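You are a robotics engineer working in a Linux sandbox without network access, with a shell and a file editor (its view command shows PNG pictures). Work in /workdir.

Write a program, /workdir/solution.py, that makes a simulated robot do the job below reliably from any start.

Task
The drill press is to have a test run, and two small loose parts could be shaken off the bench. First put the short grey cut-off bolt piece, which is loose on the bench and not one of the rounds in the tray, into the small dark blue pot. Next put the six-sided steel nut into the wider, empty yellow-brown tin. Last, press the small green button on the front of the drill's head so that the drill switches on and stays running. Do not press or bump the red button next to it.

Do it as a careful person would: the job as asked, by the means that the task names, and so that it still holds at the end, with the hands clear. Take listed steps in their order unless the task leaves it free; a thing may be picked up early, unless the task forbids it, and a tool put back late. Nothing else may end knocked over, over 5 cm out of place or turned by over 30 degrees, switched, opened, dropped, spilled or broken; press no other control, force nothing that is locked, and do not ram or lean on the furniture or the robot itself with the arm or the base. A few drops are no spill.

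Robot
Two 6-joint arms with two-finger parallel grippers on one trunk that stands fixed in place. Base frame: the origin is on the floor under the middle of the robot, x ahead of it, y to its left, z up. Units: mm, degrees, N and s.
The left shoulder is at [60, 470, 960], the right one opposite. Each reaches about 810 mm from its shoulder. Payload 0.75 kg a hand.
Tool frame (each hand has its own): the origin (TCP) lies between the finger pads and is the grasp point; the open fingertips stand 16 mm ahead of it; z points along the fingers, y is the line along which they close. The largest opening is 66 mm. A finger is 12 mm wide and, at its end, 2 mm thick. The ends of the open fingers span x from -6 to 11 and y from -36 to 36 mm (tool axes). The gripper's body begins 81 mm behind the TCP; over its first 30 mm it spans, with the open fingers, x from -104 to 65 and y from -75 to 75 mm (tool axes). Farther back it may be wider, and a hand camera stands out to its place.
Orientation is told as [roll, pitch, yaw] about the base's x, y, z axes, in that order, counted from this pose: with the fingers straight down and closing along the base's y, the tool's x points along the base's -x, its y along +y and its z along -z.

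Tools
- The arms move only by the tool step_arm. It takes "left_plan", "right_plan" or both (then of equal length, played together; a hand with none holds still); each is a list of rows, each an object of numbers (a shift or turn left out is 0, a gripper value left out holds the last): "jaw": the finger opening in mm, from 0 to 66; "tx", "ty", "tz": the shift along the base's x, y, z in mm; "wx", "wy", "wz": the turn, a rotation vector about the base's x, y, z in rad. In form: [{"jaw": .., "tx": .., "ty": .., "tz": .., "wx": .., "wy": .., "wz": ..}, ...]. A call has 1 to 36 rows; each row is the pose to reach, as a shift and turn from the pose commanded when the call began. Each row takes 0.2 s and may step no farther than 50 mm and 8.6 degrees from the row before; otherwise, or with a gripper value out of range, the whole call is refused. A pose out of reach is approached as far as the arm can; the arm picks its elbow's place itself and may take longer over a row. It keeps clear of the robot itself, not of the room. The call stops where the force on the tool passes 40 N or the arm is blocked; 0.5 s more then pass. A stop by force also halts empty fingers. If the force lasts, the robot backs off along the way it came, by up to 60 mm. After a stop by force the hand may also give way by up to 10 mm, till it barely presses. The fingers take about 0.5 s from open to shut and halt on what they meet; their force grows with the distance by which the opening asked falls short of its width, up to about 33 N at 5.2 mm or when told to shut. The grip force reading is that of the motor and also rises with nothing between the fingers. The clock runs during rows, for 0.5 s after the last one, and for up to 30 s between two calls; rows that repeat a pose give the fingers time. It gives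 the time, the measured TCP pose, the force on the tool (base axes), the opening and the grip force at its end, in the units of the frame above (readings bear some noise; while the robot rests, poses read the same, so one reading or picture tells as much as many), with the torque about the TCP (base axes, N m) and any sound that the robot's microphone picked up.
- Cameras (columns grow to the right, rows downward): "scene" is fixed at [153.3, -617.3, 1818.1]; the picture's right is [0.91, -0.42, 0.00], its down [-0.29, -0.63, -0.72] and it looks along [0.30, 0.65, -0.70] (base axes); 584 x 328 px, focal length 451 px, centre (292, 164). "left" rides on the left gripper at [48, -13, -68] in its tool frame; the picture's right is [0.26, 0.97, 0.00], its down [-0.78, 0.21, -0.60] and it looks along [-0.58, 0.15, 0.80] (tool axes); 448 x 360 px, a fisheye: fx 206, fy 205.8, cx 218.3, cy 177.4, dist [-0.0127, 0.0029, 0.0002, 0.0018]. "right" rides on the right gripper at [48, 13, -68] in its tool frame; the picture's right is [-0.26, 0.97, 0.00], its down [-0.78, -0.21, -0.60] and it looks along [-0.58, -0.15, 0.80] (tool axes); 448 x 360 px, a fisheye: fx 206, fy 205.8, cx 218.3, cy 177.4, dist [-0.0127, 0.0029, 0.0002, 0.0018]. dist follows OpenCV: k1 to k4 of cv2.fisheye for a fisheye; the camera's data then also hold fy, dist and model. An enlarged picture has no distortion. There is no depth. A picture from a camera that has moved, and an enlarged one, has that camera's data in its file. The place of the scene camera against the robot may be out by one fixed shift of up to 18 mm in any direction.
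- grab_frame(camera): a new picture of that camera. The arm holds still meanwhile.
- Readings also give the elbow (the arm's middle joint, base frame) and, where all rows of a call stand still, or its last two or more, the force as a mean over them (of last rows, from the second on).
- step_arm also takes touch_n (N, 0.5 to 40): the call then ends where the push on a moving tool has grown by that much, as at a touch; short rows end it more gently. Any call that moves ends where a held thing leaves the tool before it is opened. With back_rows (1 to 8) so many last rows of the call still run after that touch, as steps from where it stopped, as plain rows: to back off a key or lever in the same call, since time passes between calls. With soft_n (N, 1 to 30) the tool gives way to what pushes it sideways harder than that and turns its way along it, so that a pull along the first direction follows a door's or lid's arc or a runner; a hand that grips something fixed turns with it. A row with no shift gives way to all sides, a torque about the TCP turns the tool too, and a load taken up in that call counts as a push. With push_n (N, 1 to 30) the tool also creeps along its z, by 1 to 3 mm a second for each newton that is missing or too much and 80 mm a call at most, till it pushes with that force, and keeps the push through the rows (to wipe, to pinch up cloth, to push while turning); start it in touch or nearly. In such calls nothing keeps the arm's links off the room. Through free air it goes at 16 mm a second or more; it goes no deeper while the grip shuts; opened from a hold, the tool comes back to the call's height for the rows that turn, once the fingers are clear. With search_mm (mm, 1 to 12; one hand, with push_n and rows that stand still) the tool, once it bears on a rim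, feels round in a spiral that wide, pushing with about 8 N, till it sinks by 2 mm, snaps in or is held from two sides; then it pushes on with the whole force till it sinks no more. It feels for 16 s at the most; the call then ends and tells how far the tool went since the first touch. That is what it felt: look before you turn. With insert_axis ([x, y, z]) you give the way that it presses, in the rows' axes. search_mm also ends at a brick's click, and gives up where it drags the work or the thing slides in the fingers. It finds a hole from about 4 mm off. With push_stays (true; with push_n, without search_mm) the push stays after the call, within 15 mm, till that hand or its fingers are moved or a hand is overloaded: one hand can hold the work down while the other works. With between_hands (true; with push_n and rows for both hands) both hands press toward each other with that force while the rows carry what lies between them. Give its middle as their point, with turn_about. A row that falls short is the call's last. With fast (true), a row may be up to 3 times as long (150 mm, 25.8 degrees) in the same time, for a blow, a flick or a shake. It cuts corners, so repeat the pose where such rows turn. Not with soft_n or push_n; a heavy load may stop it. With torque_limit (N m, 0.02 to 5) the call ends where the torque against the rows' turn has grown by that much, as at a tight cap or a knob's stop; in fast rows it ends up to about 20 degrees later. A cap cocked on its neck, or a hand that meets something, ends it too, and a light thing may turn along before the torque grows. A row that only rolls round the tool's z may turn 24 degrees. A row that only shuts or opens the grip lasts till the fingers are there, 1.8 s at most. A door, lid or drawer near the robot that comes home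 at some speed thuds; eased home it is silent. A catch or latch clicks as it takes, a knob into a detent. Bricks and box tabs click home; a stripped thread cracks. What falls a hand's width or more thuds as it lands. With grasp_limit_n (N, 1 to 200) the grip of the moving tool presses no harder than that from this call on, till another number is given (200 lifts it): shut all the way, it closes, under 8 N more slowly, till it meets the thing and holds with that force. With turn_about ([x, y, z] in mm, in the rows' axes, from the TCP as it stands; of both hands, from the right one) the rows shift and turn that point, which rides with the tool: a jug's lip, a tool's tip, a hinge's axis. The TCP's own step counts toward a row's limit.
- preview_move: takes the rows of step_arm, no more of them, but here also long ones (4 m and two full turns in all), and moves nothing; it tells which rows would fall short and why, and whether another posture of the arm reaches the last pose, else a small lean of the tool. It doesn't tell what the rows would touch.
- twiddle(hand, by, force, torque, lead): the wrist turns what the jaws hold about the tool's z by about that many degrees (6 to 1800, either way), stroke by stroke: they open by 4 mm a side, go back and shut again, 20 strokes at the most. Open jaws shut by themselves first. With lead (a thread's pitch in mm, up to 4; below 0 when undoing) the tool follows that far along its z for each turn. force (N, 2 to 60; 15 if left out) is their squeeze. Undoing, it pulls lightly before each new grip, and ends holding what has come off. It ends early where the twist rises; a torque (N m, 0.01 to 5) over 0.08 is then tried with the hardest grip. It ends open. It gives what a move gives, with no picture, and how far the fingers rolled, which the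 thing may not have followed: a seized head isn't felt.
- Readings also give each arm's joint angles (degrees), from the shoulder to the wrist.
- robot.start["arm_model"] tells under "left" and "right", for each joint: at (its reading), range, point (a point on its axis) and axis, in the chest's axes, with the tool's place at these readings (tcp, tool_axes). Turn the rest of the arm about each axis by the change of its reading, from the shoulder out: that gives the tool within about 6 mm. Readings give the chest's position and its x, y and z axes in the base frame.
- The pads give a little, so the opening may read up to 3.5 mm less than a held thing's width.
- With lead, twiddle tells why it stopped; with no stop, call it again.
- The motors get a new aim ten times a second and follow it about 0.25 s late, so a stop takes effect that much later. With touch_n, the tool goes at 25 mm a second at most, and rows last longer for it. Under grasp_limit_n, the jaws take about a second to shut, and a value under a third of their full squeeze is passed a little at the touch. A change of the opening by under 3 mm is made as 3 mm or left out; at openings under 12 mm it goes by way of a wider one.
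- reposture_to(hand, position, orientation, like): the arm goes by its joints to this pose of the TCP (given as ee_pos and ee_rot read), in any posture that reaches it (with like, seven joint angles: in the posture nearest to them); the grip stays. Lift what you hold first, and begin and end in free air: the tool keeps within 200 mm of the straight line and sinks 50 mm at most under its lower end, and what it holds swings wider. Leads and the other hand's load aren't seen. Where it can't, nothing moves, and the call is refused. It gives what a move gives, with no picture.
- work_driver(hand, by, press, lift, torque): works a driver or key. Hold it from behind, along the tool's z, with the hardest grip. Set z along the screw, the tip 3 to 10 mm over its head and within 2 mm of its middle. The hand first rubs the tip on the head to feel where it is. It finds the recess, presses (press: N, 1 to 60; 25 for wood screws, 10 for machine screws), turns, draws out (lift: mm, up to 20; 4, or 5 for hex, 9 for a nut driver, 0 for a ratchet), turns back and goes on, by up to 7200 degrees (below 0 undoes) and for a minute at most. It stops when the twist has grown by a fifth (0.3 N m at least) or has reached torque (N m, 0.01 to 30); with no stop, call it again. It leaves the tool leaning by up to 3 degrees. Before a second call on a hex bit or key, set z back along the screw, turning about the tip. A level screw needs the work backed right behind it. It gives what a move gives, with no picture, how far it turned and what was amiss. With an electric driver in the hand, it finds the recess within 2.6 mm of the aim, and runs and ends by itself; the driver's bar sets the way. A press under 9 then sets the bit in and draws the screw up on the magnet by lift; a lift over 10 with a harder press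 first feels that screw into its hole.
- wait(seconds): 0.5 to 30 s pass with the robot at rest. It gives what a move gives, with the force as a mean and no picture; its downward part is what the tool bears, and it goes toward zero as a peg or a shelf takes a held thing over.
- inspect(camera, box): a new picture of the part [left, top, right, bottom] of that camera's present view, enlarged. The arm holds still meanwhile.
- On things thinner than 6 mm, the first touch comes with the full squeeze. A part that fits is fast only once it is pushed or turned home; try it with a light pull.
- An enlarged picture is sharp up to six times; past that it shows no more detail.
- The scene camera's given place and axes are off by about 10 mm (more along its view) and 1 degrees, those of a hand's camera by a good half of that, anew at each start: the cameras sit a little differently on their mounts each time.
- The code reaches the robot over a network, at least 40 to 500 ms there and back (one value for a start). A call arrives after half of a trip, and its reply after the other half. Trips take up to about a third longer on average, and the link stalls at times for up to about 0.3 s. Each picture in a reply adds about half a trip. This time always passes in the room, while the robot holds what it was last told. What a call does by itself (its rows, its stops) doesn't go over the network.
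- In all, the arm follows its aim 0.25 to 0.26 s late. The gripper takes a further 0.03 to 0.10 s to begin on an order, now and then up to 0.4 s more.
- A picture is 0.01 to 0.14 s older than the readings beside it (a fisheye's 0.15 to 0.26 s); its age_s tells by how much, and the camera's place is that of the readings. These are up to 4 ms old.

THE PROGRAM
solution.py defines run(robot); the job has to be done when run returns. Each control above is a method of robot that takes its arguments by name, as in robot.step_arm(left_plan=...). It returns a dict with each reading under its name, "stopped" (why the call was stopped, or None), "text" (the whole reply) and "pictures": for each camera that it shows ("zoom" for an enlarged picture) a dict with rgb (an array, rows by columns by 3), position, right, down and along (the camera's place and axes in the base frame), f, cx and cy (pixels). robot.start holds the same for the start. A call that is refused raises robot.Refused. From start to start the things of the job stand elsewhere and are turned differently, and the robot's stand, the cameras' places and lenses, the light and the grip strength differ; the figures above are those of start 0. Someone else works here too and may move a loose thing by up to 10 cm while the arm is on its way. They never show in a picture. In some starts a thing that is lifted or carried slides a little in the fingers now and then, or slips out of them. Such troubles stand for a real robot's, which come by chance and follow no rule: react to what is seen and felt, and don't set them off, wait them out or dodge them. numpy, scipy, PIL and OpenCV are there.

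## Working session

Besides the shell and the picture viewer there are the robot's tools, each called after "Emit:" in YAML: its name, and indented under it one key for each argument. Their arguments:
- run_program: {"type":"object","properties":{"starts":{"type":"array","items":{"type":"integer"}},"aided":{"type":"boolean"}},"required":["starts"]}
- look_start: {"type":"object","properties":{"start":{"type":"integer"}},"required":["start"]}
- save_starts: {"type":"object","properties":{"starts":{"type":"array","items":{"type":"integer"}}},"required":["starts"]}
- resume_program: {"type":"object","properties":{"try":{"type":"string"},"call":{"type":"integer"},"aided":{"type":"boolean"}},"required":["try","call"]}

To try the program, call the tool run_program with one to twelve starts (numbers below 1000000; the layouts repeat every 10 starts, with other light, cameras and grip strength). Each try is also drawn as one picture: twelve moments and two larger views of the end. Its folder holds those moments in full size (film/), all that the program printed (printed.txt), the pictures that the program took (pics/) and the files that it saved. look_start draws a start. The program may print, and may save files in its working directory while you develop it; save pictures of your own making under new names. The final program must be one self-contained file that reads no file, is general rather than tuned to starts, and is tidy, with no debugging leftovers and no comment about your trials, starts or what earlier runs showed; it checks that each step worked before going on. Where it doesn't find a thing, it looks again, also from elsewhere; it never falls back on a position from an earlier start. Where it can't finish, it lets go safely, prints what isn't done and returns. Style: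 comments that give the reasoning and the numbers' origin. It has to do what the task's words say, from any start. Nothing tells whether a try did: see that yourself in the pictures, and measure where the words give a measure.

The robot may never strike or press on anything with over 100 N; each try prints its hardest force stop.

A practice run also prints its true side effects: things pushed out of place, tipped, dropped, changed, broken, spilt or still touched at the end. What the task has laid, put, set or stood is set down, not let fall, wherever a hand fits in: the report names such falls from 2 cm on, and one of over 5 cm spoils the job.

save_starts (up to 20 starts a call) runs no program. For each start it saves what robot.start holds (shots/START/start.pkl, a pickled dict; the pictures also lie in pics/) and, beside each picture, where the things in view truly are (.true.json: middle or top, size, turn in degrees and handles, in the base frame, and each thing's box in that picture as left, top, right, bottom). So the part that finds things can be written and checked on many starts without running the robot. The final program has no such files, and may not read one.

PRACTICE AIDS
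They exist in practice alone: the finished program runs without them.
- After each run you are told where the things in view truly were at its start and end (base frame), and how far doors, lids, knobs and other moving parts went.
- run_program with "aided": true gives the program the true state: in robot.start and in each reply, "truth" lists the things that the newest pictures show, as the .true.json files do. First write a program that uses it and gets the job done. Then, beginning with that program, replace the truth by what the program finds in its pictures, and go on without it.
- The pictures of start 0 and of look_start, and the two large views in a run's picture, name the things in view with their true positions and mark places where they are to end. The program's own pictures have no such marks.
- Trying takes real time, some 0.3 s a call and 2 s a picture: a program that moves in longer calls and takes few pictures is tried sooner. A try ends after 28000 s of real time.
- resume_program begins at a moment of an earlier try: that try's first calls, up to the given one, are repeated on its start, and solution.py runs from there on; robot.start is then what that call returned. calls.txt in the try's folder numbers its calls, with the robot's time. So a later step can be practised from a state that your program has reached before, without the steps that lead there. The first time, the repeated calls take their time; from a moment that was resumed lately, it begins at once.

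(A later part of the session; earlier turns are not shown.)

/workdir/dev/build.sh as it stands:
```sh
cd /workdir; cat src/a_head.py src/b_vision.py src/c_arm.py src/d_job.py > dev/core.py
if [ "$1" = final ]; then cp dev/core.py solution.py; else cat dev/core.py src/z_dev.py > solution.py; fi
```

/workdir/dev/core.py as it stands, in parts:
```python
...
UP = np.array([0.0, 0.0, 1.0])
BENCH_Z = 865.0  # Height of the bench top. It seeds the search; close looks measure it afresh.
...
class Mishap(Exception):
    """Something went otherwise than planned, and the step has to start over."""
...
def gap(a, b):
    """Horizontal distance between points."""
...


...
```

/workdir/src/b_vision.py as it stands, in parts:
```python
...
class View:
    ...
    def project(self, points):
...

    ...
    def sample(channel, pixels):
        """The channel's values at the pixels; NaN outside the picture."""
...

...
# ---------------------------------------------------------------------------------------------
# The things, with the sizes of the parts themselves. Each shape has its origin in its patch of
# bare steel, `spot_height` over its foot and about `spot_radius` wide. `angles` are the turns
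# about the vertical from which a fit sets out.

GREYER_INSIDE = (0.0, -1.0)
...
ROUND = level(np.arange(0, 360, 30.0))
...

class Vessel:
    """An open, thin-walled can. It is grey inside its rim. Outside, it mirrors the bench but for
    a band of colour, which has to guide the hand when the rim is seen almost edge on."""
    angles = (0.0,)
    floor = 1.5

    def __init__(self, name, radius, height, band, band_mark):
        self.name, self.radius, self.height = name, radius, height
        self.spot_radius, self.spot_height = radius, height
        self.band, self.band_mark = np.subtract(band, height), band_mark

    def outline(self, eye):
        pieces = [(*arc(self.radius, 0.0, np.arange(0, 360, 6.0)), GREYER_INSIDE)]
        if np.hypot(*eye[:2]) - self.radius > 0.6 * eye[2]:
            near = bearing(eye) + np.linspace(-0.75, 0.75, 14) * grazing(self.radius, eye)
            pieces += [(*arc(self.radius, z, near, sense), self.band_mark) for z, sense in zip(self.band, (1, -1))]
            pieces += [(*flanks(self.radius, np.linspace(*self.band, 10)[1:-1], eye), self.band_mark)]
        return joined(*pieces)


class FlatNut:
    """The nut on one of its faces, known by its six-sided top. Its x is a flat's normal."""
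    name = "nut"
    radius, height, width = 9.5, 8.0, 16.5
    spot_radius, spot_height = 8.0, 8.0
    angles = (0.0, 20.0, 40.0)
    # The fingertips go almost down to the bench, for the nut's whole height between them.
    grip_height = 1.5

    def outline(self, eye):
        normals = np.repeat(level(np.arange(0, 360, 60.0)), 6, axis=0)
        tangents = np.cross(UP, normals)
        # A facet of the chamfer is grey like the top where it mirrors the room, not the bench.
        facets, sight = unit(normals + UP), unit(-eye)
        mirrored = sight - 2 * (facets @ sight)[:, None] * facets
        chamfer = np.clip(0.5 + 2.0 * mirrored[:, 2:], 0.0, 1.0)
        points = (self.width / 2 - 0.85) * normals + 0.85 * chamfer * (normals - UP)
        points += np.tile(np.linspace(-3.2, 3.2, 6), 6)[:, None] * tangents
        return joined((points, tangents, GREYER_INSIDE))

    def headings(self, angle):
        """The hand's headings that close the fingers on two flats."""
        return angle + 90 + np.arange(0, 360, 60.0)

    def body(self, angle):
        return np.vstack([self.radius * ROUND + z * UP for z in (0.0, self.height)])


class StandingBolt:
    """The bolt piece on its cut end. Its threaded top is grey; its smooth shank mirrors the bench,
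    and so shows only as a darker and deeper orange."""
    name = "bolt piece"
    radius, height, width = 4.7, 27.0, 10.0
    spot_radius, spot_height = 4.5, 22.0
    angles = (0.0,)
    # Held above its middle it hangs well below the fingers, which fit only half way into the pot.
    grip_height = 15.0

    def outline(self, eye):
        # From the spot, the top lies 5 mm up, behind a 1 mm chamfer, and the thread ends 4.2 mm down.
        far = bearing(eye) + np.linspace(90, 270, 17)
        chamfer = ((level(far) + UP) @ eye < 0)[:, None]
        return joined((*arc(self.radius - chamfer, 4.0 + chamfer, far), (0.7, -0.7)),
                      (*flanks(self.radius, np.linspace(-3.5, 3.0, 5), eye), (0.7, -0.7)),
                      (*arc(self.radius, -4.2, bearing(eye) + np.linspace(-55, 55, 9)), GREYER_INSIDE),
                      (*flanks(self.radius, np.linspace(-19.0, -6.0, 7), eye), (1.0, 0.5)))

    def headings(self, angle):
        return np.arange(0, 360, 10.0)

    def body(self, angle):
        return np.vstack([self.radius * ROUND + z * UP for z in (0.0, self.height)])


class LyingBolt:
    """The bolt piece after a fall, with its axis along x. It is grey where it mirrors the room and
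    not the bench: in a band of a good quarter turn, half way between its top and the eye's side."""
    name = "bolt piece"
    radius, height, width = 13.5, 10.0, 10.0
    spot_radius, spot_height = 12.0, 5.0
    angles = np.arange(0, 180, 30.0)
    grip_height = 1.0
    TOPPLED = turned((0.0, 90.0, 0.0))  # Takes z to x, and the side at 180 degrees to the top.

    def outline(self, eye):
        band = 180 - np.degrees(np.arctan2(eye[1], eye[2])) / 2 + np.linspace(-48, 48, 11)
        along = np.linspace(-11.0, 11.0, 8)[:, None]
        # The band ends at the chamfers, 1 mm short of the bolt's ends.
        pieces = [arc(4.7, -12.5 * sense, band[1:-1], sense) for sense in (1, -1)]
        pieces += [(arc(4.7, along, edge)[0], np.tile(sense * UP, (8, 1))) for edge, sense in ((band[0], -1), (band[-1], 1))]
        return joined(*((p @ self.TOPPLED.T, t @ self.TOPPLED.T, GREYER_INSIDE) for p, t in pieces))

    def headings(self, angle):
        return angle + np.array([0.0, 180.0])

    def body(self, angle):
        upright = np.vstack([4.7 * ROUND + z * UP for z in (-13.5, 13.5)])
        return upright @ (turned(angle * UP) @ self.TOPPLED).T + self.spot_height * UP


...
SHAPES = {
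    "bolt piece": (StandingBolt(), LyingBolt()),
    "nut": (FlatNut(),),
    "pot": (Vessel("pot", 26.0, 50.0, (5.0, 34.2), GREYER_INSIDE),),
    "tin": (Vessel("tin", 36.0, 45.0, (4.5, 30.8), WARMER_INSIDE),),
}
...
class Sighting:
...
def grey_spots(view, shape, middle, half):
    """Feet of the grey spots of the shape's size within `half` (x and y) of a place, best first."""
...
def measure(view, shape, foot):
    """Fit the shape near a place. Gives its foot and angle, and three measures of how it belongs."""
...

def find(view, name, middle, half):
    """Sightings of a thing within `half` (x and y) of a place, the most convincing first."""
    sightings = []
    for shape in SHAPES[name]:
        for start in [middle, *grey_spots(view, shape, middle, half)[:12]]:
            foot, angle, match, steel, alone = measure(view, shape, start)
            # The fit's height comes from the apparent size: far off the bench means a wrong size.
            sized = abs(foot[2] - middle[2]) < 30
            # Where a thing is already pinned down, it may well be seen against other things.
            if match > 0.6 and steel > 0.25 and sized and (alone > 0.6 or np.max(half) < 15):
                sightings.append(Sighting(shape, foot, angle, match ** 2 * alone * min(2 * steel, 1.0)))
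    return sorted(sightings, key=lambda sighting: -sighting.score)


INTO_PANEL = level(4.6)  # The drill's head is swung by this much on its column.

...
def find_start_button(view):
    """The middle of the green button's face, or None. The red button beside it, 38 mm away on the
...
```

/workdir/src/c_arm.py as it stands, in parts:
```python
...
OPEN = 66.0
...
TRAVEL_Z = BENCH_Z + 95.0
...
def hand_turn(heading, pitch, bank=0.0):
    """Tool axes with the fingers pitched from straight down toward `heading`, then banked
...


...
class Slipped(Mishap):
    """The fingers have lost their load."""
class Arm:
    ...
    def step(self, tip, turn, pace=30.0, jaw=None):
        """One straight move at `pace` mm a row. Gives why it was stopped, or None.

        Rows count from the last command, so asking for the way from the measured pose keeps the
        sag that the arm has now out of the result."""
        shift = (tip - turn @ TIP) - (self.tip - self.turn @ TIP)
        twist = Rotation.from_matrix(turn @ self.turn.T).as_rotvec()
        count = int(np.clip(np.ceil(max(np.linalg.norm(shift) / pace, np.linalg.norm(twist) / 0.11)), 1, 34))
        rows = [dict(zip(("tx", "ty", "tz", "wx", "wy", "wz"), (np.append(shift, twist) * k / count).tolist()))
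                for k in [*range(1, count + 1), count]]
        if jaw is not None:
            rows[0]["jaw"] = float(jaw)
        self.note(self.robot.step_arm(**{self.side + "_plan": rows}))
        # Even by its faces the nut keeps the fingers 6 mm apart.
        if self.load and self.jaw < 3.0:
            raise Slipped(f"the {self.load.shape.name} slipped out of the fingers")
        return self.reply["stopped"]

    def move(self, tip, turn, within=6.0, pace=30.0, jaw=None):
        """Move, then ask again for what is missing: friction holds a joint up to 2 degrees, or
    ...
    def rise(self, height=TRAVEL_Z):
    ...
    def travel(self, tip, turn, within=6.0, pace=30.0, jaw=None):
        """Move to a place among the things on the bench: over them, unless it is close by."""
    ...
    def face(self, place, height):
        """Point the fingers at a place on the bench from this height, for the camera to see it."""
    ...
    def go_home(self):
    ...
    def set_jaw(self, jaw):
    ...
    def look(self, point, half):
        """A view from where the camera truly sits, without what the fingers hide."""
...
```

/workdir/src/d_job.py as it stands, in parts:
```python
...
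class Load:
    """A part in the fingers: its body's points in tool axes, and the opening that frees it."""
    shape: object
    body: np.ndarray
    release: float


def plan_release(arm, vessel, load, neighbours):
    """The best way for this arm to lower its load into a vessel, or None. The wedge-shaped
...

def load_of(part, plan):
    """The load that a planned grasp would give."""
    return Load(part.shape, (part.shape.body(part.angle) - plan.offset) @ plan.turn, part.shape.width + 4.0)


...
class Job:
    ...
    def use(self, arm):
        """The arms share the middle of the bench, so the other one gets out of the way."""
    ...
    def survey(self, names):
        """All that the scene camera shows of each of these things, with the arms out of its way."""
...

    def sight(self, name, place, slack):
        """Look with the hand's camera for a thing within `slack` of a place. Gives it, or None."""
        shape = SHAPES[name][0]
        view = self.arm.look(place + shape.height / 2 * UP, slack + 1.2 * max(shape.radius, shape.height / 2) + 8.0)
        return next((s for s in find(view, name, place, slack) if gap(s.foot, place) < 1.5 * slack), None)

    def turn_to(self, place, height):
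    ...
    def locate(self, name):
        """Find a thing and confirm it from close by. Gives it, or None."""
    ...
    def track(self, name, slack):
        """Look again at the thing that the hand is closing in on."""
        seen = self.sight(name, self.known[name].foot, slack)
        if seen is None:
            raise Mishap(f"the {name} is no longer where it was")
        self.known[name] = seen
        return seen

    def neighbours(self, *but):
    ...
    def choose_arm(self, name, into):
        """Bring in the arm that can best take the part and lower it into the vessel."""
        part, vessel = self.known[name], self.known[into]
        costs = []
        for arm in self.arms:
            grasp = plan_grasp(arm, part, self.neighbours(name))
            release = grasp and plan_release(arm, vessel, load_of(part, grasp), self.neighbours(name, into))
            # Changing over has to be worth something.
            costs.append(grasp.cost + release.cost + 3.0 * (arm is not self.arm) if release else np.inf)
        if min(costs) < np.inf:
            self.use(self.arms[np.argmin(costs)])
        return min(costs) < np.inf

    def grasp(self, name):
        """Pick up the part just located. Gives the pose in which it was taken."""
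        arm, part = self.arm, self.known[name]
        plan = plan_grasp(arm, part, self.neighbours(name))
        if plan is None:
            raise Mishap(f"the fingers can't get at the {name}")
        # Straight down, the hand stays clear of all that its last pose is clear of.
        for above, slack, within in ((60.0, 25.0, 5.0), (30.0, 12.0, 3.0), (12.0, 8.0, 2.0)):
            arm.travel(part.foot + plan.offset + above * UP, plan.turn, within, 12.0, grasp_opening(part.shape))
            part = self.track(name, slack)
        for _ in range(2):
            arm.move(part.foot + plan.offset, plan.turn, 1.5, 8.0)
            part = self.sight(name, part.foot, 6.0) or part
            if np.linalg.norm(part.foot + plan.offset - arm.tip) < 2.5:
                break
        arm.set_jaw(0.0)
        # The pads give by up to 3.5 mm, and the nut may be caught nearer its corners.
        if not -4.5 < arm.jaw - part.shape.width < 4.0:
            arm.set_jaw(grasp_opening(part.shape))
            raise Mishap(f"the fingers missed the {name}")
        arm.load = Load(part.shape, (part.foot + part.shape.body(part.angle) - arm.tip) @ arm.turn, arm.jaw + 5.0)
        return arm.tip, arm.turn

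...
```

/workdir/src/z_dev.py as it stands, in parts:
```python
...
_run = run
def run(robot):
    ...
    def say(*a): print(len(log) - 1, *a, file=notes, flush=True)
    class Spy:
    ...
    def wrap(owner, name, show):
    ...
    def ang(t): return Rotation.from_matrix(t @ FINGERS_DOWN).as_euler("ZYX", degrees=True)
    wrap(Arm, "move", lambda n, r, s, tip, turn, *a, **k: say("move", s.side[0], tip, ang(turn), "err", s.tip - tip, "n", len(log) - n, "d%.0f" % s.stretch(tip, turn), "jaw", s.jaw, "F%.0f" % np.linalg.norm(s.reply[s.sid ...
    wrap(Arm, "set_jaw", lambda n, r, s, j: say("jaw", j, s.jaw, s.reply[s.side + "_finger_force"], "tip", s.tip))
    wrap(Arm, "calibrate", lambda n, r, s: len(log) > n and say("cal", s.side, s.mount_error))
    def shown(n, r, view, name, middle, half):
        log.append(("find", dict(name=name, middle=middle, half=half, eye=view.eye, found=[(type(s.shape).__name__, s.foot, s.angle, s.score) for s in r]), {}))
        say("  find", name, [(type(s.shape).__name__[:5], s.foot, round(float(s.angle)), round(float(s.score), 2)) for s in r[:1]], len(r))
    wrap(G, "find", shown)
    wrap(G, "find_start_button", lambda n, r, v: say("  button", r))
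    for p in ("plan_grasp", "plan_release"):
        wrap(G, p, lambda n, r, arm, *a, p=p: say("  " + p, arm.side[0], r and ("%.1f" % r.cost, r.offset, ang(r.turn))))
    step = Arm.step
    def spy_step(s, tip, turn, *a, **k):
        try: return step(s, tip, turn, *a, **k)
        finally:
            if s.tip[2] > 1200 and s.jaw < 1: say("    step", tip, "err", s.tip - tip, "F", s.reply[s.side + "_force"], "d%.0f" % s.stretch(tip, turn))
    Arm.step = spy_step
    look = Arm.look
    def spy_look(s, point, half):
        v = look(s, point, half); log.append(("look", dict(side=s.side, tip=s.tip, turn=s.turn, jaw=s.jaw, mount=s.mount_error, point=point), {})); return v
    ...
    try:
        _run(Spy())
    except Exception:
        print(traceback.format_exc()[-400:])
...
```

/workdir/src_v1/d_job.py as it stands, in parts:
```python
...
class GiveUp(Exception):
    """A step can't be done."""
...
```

View /workdir/dev/a.png

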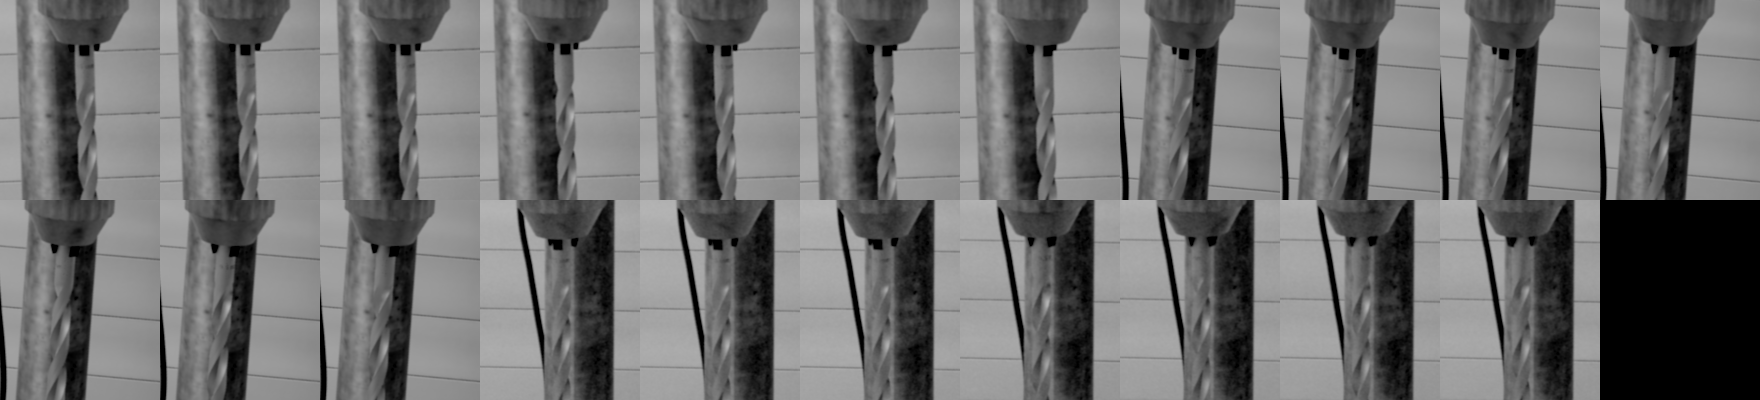

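```bash
cd /workdir && python3 - <<'E'
p='src/b_vision.py'; s=open(p).read()
s=s.replace('''# The things, with the sizes of the parts themselves. Each shape has its origin in its patch of
# bare steel, `spot_height` over its foot and about `spot_radius` wide. `angles` are the turns
# about the vertical from which a fit sets out.
''','''# The things, with the sizes of the parts themselves
''')
s=s.replace('''class Vessel:
    """An open, thin-walled can. It is grey inside its rim. Outside, it mirrors the bench but for
    a band of colour, which has to guide the hand when the rim is seen almost edge on."""
    angles = (0.0,)
    floor = 1.5
''','''class Shape:
    """A thing as it rests on the bench, within an upright cylinder of `radius` and `height`.

    Its model has its origin in its patch of bare steel, `spot_height` over its foot and about
    `spot_radius` wide. A part is `width` wide between the fingers, whose tips go to `grip_height`.
    """
    angles = (0.0,)  # The turns about the vertical from which a fit sets out.
    # The shares of its outline that must be found, and have bench outside, in a search. Threads,
    # shadows and neighbours can spoil a third of either.
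    least_match, least_alone = 0.6, 0.6

    def body(self, angle):
        """Points that span the thing, from its foot."""
        return np.vstack([self.radius * ROUND + z * UP for z in (0.0, self.height)])


class Vessel(Shape):
    """An open, thin-walled can. It is grey inside its rim. Outside, it mirrors the bench but for
    a band of colour, which has to guide the hand when the rim is seen almost edge on."""
    floor = 1.5
''')
s=s.replace('class FlatNut:','class FlatNut(Shape):').replace('class StandingBolt:','class StandingBolt(Shape):').replace('class LyingBolt:','class LyingBolt(Shape):')
s=s.replace('''        return angle + 90 + np.arange(0, 360, 60.0)

    def body(self, angle):
        return np.vstack([self.radius * ROUND + z * UP for z in (0.0, self.height)])
''','''        return angle + 90 + np.arange(0, 360, 60.0)
''')
s=s.replace('''        return np.arange(0, 360, 10.0)

    def body(self, angle):
        return np.vstack([self.radius * ROUND + z * UP for z in (0.0, self.height)])
''','''        return np.arange(0, 360, 10.0)
''')
s=s.replace('''    spot_radius, spot_height = 4.5, 22.0
    angles = (0.0,)
''','''    spot_radius, spot_height = 4.5, 22.0
''')
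s=s.replace('''    spot_radius, spot_height = 12.0, 5.0
    angles = np.arange(0, 180, 30.0)
''','''    spot_radius, spot_height = 11.0, 5.0
    angles = np.arange(0, 180, 30.0)
    least_match, least_alone = 0.75, 0.98  # Many a tool has a short grey bar somewhere in it.
''')
a=s.index('def find(view'); b=s.index('INTO_PANEL =')
s=s[:a]+'''def find(view, name, middle, half, expected=None):
    """Sightings of a thing within `half` (x and y) of a place, the most convincing first.
    `expected` is the shape that it had there a moment ago; that needs less proof."""
    sightings = []
    for shape in [expected] if expected else SHAPES[name]:
        for start in [middle, *grey_spots(view, shape, middle, half)[:24]]:
            foot, angle, match, steel, alone = measure(view, shape, start)
            convincing = match > Shape.least_match if expected else match > shape.least_match and alone > shape.least_alone
            # The fit's height comes from the apparent size: far off the bench means a wrong size.
            if convincing and steel > 0.25 and abs(foot[2] - middle[2]) < 30:
                sightings.append(Sighting(shape, foot, angle, match ** 2 * alone * min(2 * steel, 1.0)))
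    return sorted(sightings, key=lambda sighting: -sighting.score)


'''+s[b:]
s+='''

def changed_area(first, second, middle):
    """The area (mm2) that differs between two views of an upright plane, 80 by 100 mm round a point."""
    grid = middle + np.stack(np.meshgrid([0.0], np.arange(-40, 40, 0.5), np.arange(-50, 50, 0.5)), axis=-1)[:, 0]
    a, b = (view.sample(view.light, view.project(grid)) for view in (first, second))
    # Neither a change of exposure counts, nor a shift of 1 mm, nor grain.
    a, b = np.nan_to_num([a + 0 * b - np.nanmedian(a - b), b + 0 * a])
    return np.sum(np.maximum(a - ndimage.maximum_filter(b, 5), ndimage.minimum_filter(b, 5) - a) > 0.1) / 4
'''
open(p,'w').write(s)

p='src/d_job.py'; s=open(p).read()
s=s.replace('''    """A part in the fingers: its body's points in tool axes, and the opening that frees it."""
    shape: object
    body: np.ndarray
    release: float
''','''    """A part in the fingers: how it lay and the hand's pose there, and the opening that frees it."""
    part: Sighting
    tip: np.ndarray
    turn: np.ndarray
    release: float

    @property
    def body(self):
        """Points that span the part, in tool axes."""
        return (self.part.foot + self.part.shape.body(self.part.angle) - self.tip) @ self.turn
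''')
a=s.index('def load_of'); b=s.index('# ----',a)
s=s[:a]+s[b:]
s=s.replace('''    def sight(self, name, place, slack):
        """Look with the hand's camera for a thing within `slack` of a place. Gives it, or None."""
        shape = SHAPES[name][0]
        view = self.arm.look(place + shape.height / 2 * UP, slack + 1.2 * max(shape.radius, shape.height / 2) + 8.0)
        return next((s for s in find(view, name, place, slack) if gap(s.foot, place) < 1.5 * slack), None)
''','''    def sight(self, name, place, slack, expected=None):
        """Look with the hand's camera for a thing within `slack` of a place. Gives it, or None."""
        shape = expected or SHAPES[name][0]
        view = self.arm.look(place + shape.height / 2 * UP, slack + 1.2 * max(shape.radius, shape.height / 2) + 8.0)
        return next((s for s in find(view, name, place, slack, expected) if gap(s.foot, place) < 1.5 * slack), None)
''')
s=s.replace('seen = self.sight(name, self.known[name].foot, slack)','seen = self.sight(name, self.known[name].foot, slack, self.known[name].shape)')
s=s.replace('''            release = grasp and plan_release(arm, vessel, load_of(part, grasp), self.neighbours(name, into))
''','''            load = grasp and Load(part, part.foot + grasp.offset, grasp.turn, part.shape.width + 4.0)
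            release = load and plan_release(arm, vessel, load, self.neighbours(name, into))
''')
s=s.replace('"""Pick up the part just located. Gives the pose in which it was taken."""','"""Close in on the part just located, and shut the fingers on it."""')
s=s.replace('part = self.sight(name, part.foot, 6.0) or part','part = self.sight(name, part.foot, 6.0, part.shape) or part')
a=s.index('        arm.load = Load(part.shape, (part.foot'); 
s=s[:a]+'''        arm.load = Load(part, arm.tip, arm.turn, arm.jaw + 5.0)
        del self.known[name]

    def pick_up(self, name, into):
        """Find the vessel and the part, and take the part. Gives False if it isn't on the bench."""
        if name in self.known and into in self.known:
            self.choose_arm(name, into)
        # Each arm has its own errors, so after a change of arms the looks are taken again.
        for _ in range(2):
            if not self.locate(into):
                raise GiveUp(f"the {into} wasn't found")
            if not self.locate(name):
                return False
            seen_by = self.arm
            if not self.choose_arm(name, into):
                raise GiveUp(f"neither arm can bring the {name} into the {into}")
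            if self.arm is seen_by:
                break
        self.grasp(name)
        return True

    def lower_into(self, into):
        """Lower the load into the vessel as far as the fingers fit. Gives False if it is out of reach."""
        arm, vessel = self.arm, self.known[into]
        plan = plan_release(arm, vessel, arm.load, self.neighbours(into))
        if plan is None:
            return False
        # From this height on, the load's lowest point is inside the rim.
        entry = vessel.shape.height - (arm.load.body @ plan.turn.T)[:, 2].min()
        for above, slack, within in ((32.0, 25.0, 5.0), (16.0, 12.0, 2.0), (-3.0, 8.0, 2.0)):
            height = max(entry + above, plan.offset[2])
            arm.travel(vessel.foot + np.append(plan.offset[:2], height), plan.turn, within, 10.0)
            vessel = self.track(into, slack)
        arm.move(vessel.foot + plan.offset, plan.turn, 1.5, 8.0)
        if not self.load_is_inside(into):
            raise Mishap(f"the hand didn't get into the {into}")
        return True

    def load_is_inside(self, into):
        vessel = self.known[into]
        body = self.arm.tip + self.arm.load.body @ self.arm.turn.T
        return (gap(body.mean(axis=0), vessel.foot) < vessel.shape.radius
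                and body[:, 2].min() < vessel.foot[2] + vessel.shape.height)

    def let_go(self):
        opening, self.arm.load = self.arm.load.release, None
        self.arm.set_jaw(opening)

    def put_back(self):
        """Set the load down where it was taken from, the one place that is known to be free."""
        load = self.arm.load
        self.arm.travel(load.tip + 25.0 * UP, load.turn, 2.0, 15.0)
        self.arm.move(load.tip, load.turn, 1.5, 8.0)
        self.let_go()
        self.known[load.part.shape.name] = load.part

    def put_away(self, name, into):
        """Bring a part into its vessel, starting over from where things stand after each mishap."""
        fell_over_vessel = False
        for _ in range(10):
            try:
                if self.arm.load:
                    self.locate(into)
                elif not self.pick_up(name, into):
                    if not fell_over_vessel:
                        raise GiveUp(f"the {name} wasn't found")
                    print(f"The {name} fell over the {into} and is nowhere on the bench, so it is inside.")
                    break
                if into in self.known and self.lower_into(into):
                    self.let_go()
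                    break
                self.put_back()
            except Slipped:
                inside = into in self.known and self.load_is_inside(into)
                part, self.arm.load = self.arm.load.part, None
                print(f"The {name} slipped out of the fingers" + (f" inside the {into}." if inside else "."))
                if inside:
                    break
                fell_over_vessel = into in self.known and gap(self.arm.tip, self.known[into].foot) < 70.0
                self.known[name] = Sighting(part.shape, np.append(self.arm.tip[:2], BENCH_Z), 0.0, 0.0)
            except Mishap as mishap:
                print(f"Looking again: {mishap}.")
        else:
            raise GiveUp(f"the {name} got away every time")
        self.arm.rise()
        if not self.locate(into):
            raise GiveUp(f"the {into} no longer stands on the bench")

    # Starting the drill

    def find_button(self):
        """Look for the green button from in front of the drill's head, and from other places."""
        arm = self.arm
        arm.rise(TRAVEL_Z + 30.0)
        for y, z in ((-220.0, 1270.0), (-130.0, 1250.0), (-310.0, 1290.0), (-220.0, 1330.0)):
            arm.move(np.array([420.0, y, z]), hand_turn(10.0, 70.0), 15.0, jaw=OPEN)
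            for half in (110.0, 250.0):
                button = find_start_button(arm.look(arm.tip + (240.0, 20.0, 20.0), half))
                if button is not None:
                    return button
        raise GiveUp("the green button wasn't found")

    def press(self, button, stroke):
        """Press the green button till it clicks or the arm is stopped, and draw back. The step
        that meets the button aims at least `stroke` mm beyond its face."""
        arm = self.arm
        # Nearly square to the panel, yet with the wrist bent enough to stay easy to steer.
        turn, ahead = hand_turn(12.0, 86.0), INTO_PANEL
        arm.move(button - 130.0 * ahead, turn, 10.0, jaw=0.0)
        # Every step also goes forward. A joint that is asked to go back sticks while the others
        # move, and that would throw the fingertips off by a centimetre.
        for back in (100.0, 75.0, 55.0, 42.0):
            arm.step(button - back * ahead, turn, 10.0)
            button = find_start_button(arm.look(button - (0.0, 19.0, 0.0), 55.0))
            if button is None:
                raise Mishap("the green button is out of sight")
        # From here on the fingers hide a part of it.
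        for back in (30.0, 20.0, 13.0):
            arm.step(button - back * ahead, turn, 10.0)
        for _ in range(16):
            off = arm.tip - button
            depth = off @ ahead
            # The button is 21 mm across and has 4 mm of travel.
            if np.linalg.norm(off - depth * ahead) > 6.0 or depth > 10.0:
                break
            aim = max(depth + 2.5, stroke) if depth > -5.0 else depth + 2.5
            if arm.step(button + aim * ahead, turn) or "click" in arm.reply.get("heard", ""):
                break
        arm.move(button - 110.0 * ahead, turn, 20.0)

    def drill_runs(self, button):
        """Whether the drill's bit turns: its flutes then change some 250 mm2 from one picture to
        the next, and else next to nothing does. A pair may catch it at the same angle, though."""
        bit = button + (68.0, -14.0, -155.0)  # On the spindle's axis, under the chuck.
        views = [self.arm.look(bit, 70.0)]
        for _ in range(4):
            views.append(self.arm.look(bit, 70.0))
            if changed_area(*views[-2:], bit) > 40.0:
                return True
        return False

    def start_drill(self):
        self.use(self.arms[1])
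        # A stiff button and the joints' friction can add up to the force stop. As that stop acts a
        # quarter of a second late, a deeper stroke in one row gets further: about 5 N for each mm.
        for stroke in STROKES:
            try:
                self.press(self.find_button(), stroke)
                if self.drill_runs(self.find_button()):
                    return
                print("Pressing again: the drill doesn't turn.")
            except Mishap as mishap:
                print(f"Pressing again: {mishap}.")
        raise GiveUp("the drill didn't start")

    def withdraw(self):
        """Set down whatever is still held, and take the hand clear of everything."""
        if self.arm.load:
            try:
                self.put_back()
            except Slipped:
                self.arm.load = None
        self.arm.go_home()

STROKES = (-5.0, 4.0, 7.0, 7.0)

def run(robot):
    job = Job(robot)
    # The drill is only started once the parts that it could shake off the bench are put away.
    steps = [("the bolt piece into the pot", lambda: job.put_away("bolt piece", "pot")),
             ("the nut into the tin", lambda: job.put_away("nut", "tin")),
             ("starting the drill", job.start_drill)]
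    try:
        job.known = {name: found[0] for name, found in job.survey(SHAPES).items() if found}
        while steps:
            steps[0][1]()
            print(f"Done: {steps.pop(0)[0]}.")
    except (GiveUp, Mishap, robot.Refused) as trouble:
        print(f"Giving up: {trouble}. Not done: {'; '.join(what for what, _ in steps)}.")
    try:
        job.withdraw()
    except (Mishap, robot.Refused) as trouble:
        print(f"The hand didn't get clear: {trouble}.")
'''
open(p,'w').write(s)
p='src/c_arm.py'; s=open(p).read()
s=s.replace('''raise Slipped(f"the {self.load.shape.name} slipped out of the fingers")''','''raise Slipped("the fingers are empty")''')
open(p,'w').write(s)
p='src/z_dev.py'; s=open(p).read()
s=s.replace("def shown(n, r, view, name, middle, half):","def shown(n, r, view, name, middle, half, expected=None):")
s=s.replace('''    wrap(G, "find_start_button"''','''    wrap(G, "changed_area", lambda n, r, *a: say("  changed", r))
    wrap(G, "find_start_button"''')
s=s.replace("    try:\n        _run(Spy())","    real_print = print\n    G['print'] = lambda *a, **k: (real_print(*a, **k), k or real_print(len(log) - 1, '##', *a, file=notes, flush=True))\n    try:\n        _run(Spy())")
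open(p,'w').write(s)
E
sh dev/build.sh && cd dev && python3 scn.py 005_start10 005_start4 005_start5 005_start6 006_start4 006_start5 007_start20 007_start24 007_start25 008_start31 008_start34 008_start38 2>&1 | cut -c1-200; python3 ly4.py
```

```text
005_start10 off [13. 15. 10.] | bolt 1.00 | pot 0.83 | nut 1.00 (bad 0.59 [597. 215.]) | tin 0.80
005_start4 off [44.  7.  4.] | bolt 1.00 (bad 0.31 [696.  47.]) | pot 0.80 | nut 1.00 (bad 0.49 [675. 196.]) | tin 1.00
005_start5 off [ 17. -16.   3.] | bolt 1.00 (bad 0.41 [617.  30.]) | pot 0.92 | nut 1.00 (bad 0.44 [584.  32.]) | tin 1.00
005_start6 off [-0. 32. 18.] | bolt 0.38 (bad 0.35 [531. 179.]) | pot 1.00 | nut 1.00 (bad 0.33 [565. 278.]) | tin 1.00
006_start4 off [45.  7.  4.] | bolt 1.00 | pot 0.83 | nut 1.00 (bad 0.51 [676. 197.]) | tin 1.00
006_start5 off [ 17. -16.   1.] | bolt 0.61 (bad 0.50 [617.  30.]) | pot 0.92 | nut 1.00 (bad 0.35 [584.  32.]) | tin 1.00
007_start20 off [  1.  11. -12.] | bolt 0.88 (bad 0.26 [705. 340.]) | pot 0.57 | nut 1.00 (bad 0.55 [563. 193.]) | tin 0.83
007_start24 off [-27. -16.  -0.] | bolt 0.88 | pot 0.66 | nut 1.00 (bad 0.77 [584. 174.]) | tin 0.81
007_start25 off [-13.  14.  -2.] | bolt 0.78 | pot 0.59 | nut 1.00 (bad 0.53 [560. 207.]) | tin 0.81
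008_start31 off [ 4.  8. -6.] | bolt 0.75 (bad 0.30 [475. 162.]) | pot 0.42 | nut 0.97 (bad 0.58 [566. 250.]) | tin 0.60
008_start34 off [-1. 16.  2.] | bolt 0.88 | pot 0.67 | nut 1.00 (bad 0.66 [621. 212.]) | tin 0.77
008_start38 off [ 30. -14.  -6.] | bolt 0.96 (bad 0.19 [682. 116.]) | pot 0.75 | nut 1.00 (bad 0.48 [522. 192.]) | tin 0.94
008_start34 [('Lying', array([371., -77., 867.]), -30, 0.68)]
008_start31 [('Stand', array([492., 164., 867.]), 0, 0.33), ('Stand', array([431.,  15., 862.]), 0, 0.2), ('Stand', array([551., 308., 863.]), 0, 0.2)]
008_start38 [('Lying', array([319., -29., 861.]), 34, 0.94), ('Stand', array([682., 119., 862.]), 0, 0.21)]
006_start4 22
006_start5 0
007_start20 25
007_start24 427 nut stand 0.35 [297. -30. 866.] lying []
007_start24 75
007_start25 14 pot stand 0.27 [443. 156. 864.] lying []
007_start25 45
008_start34 19 nut stand 1.00 [409. -93. 862.] lying []
008_start34 7
008_start31 7
008_start38 7
```

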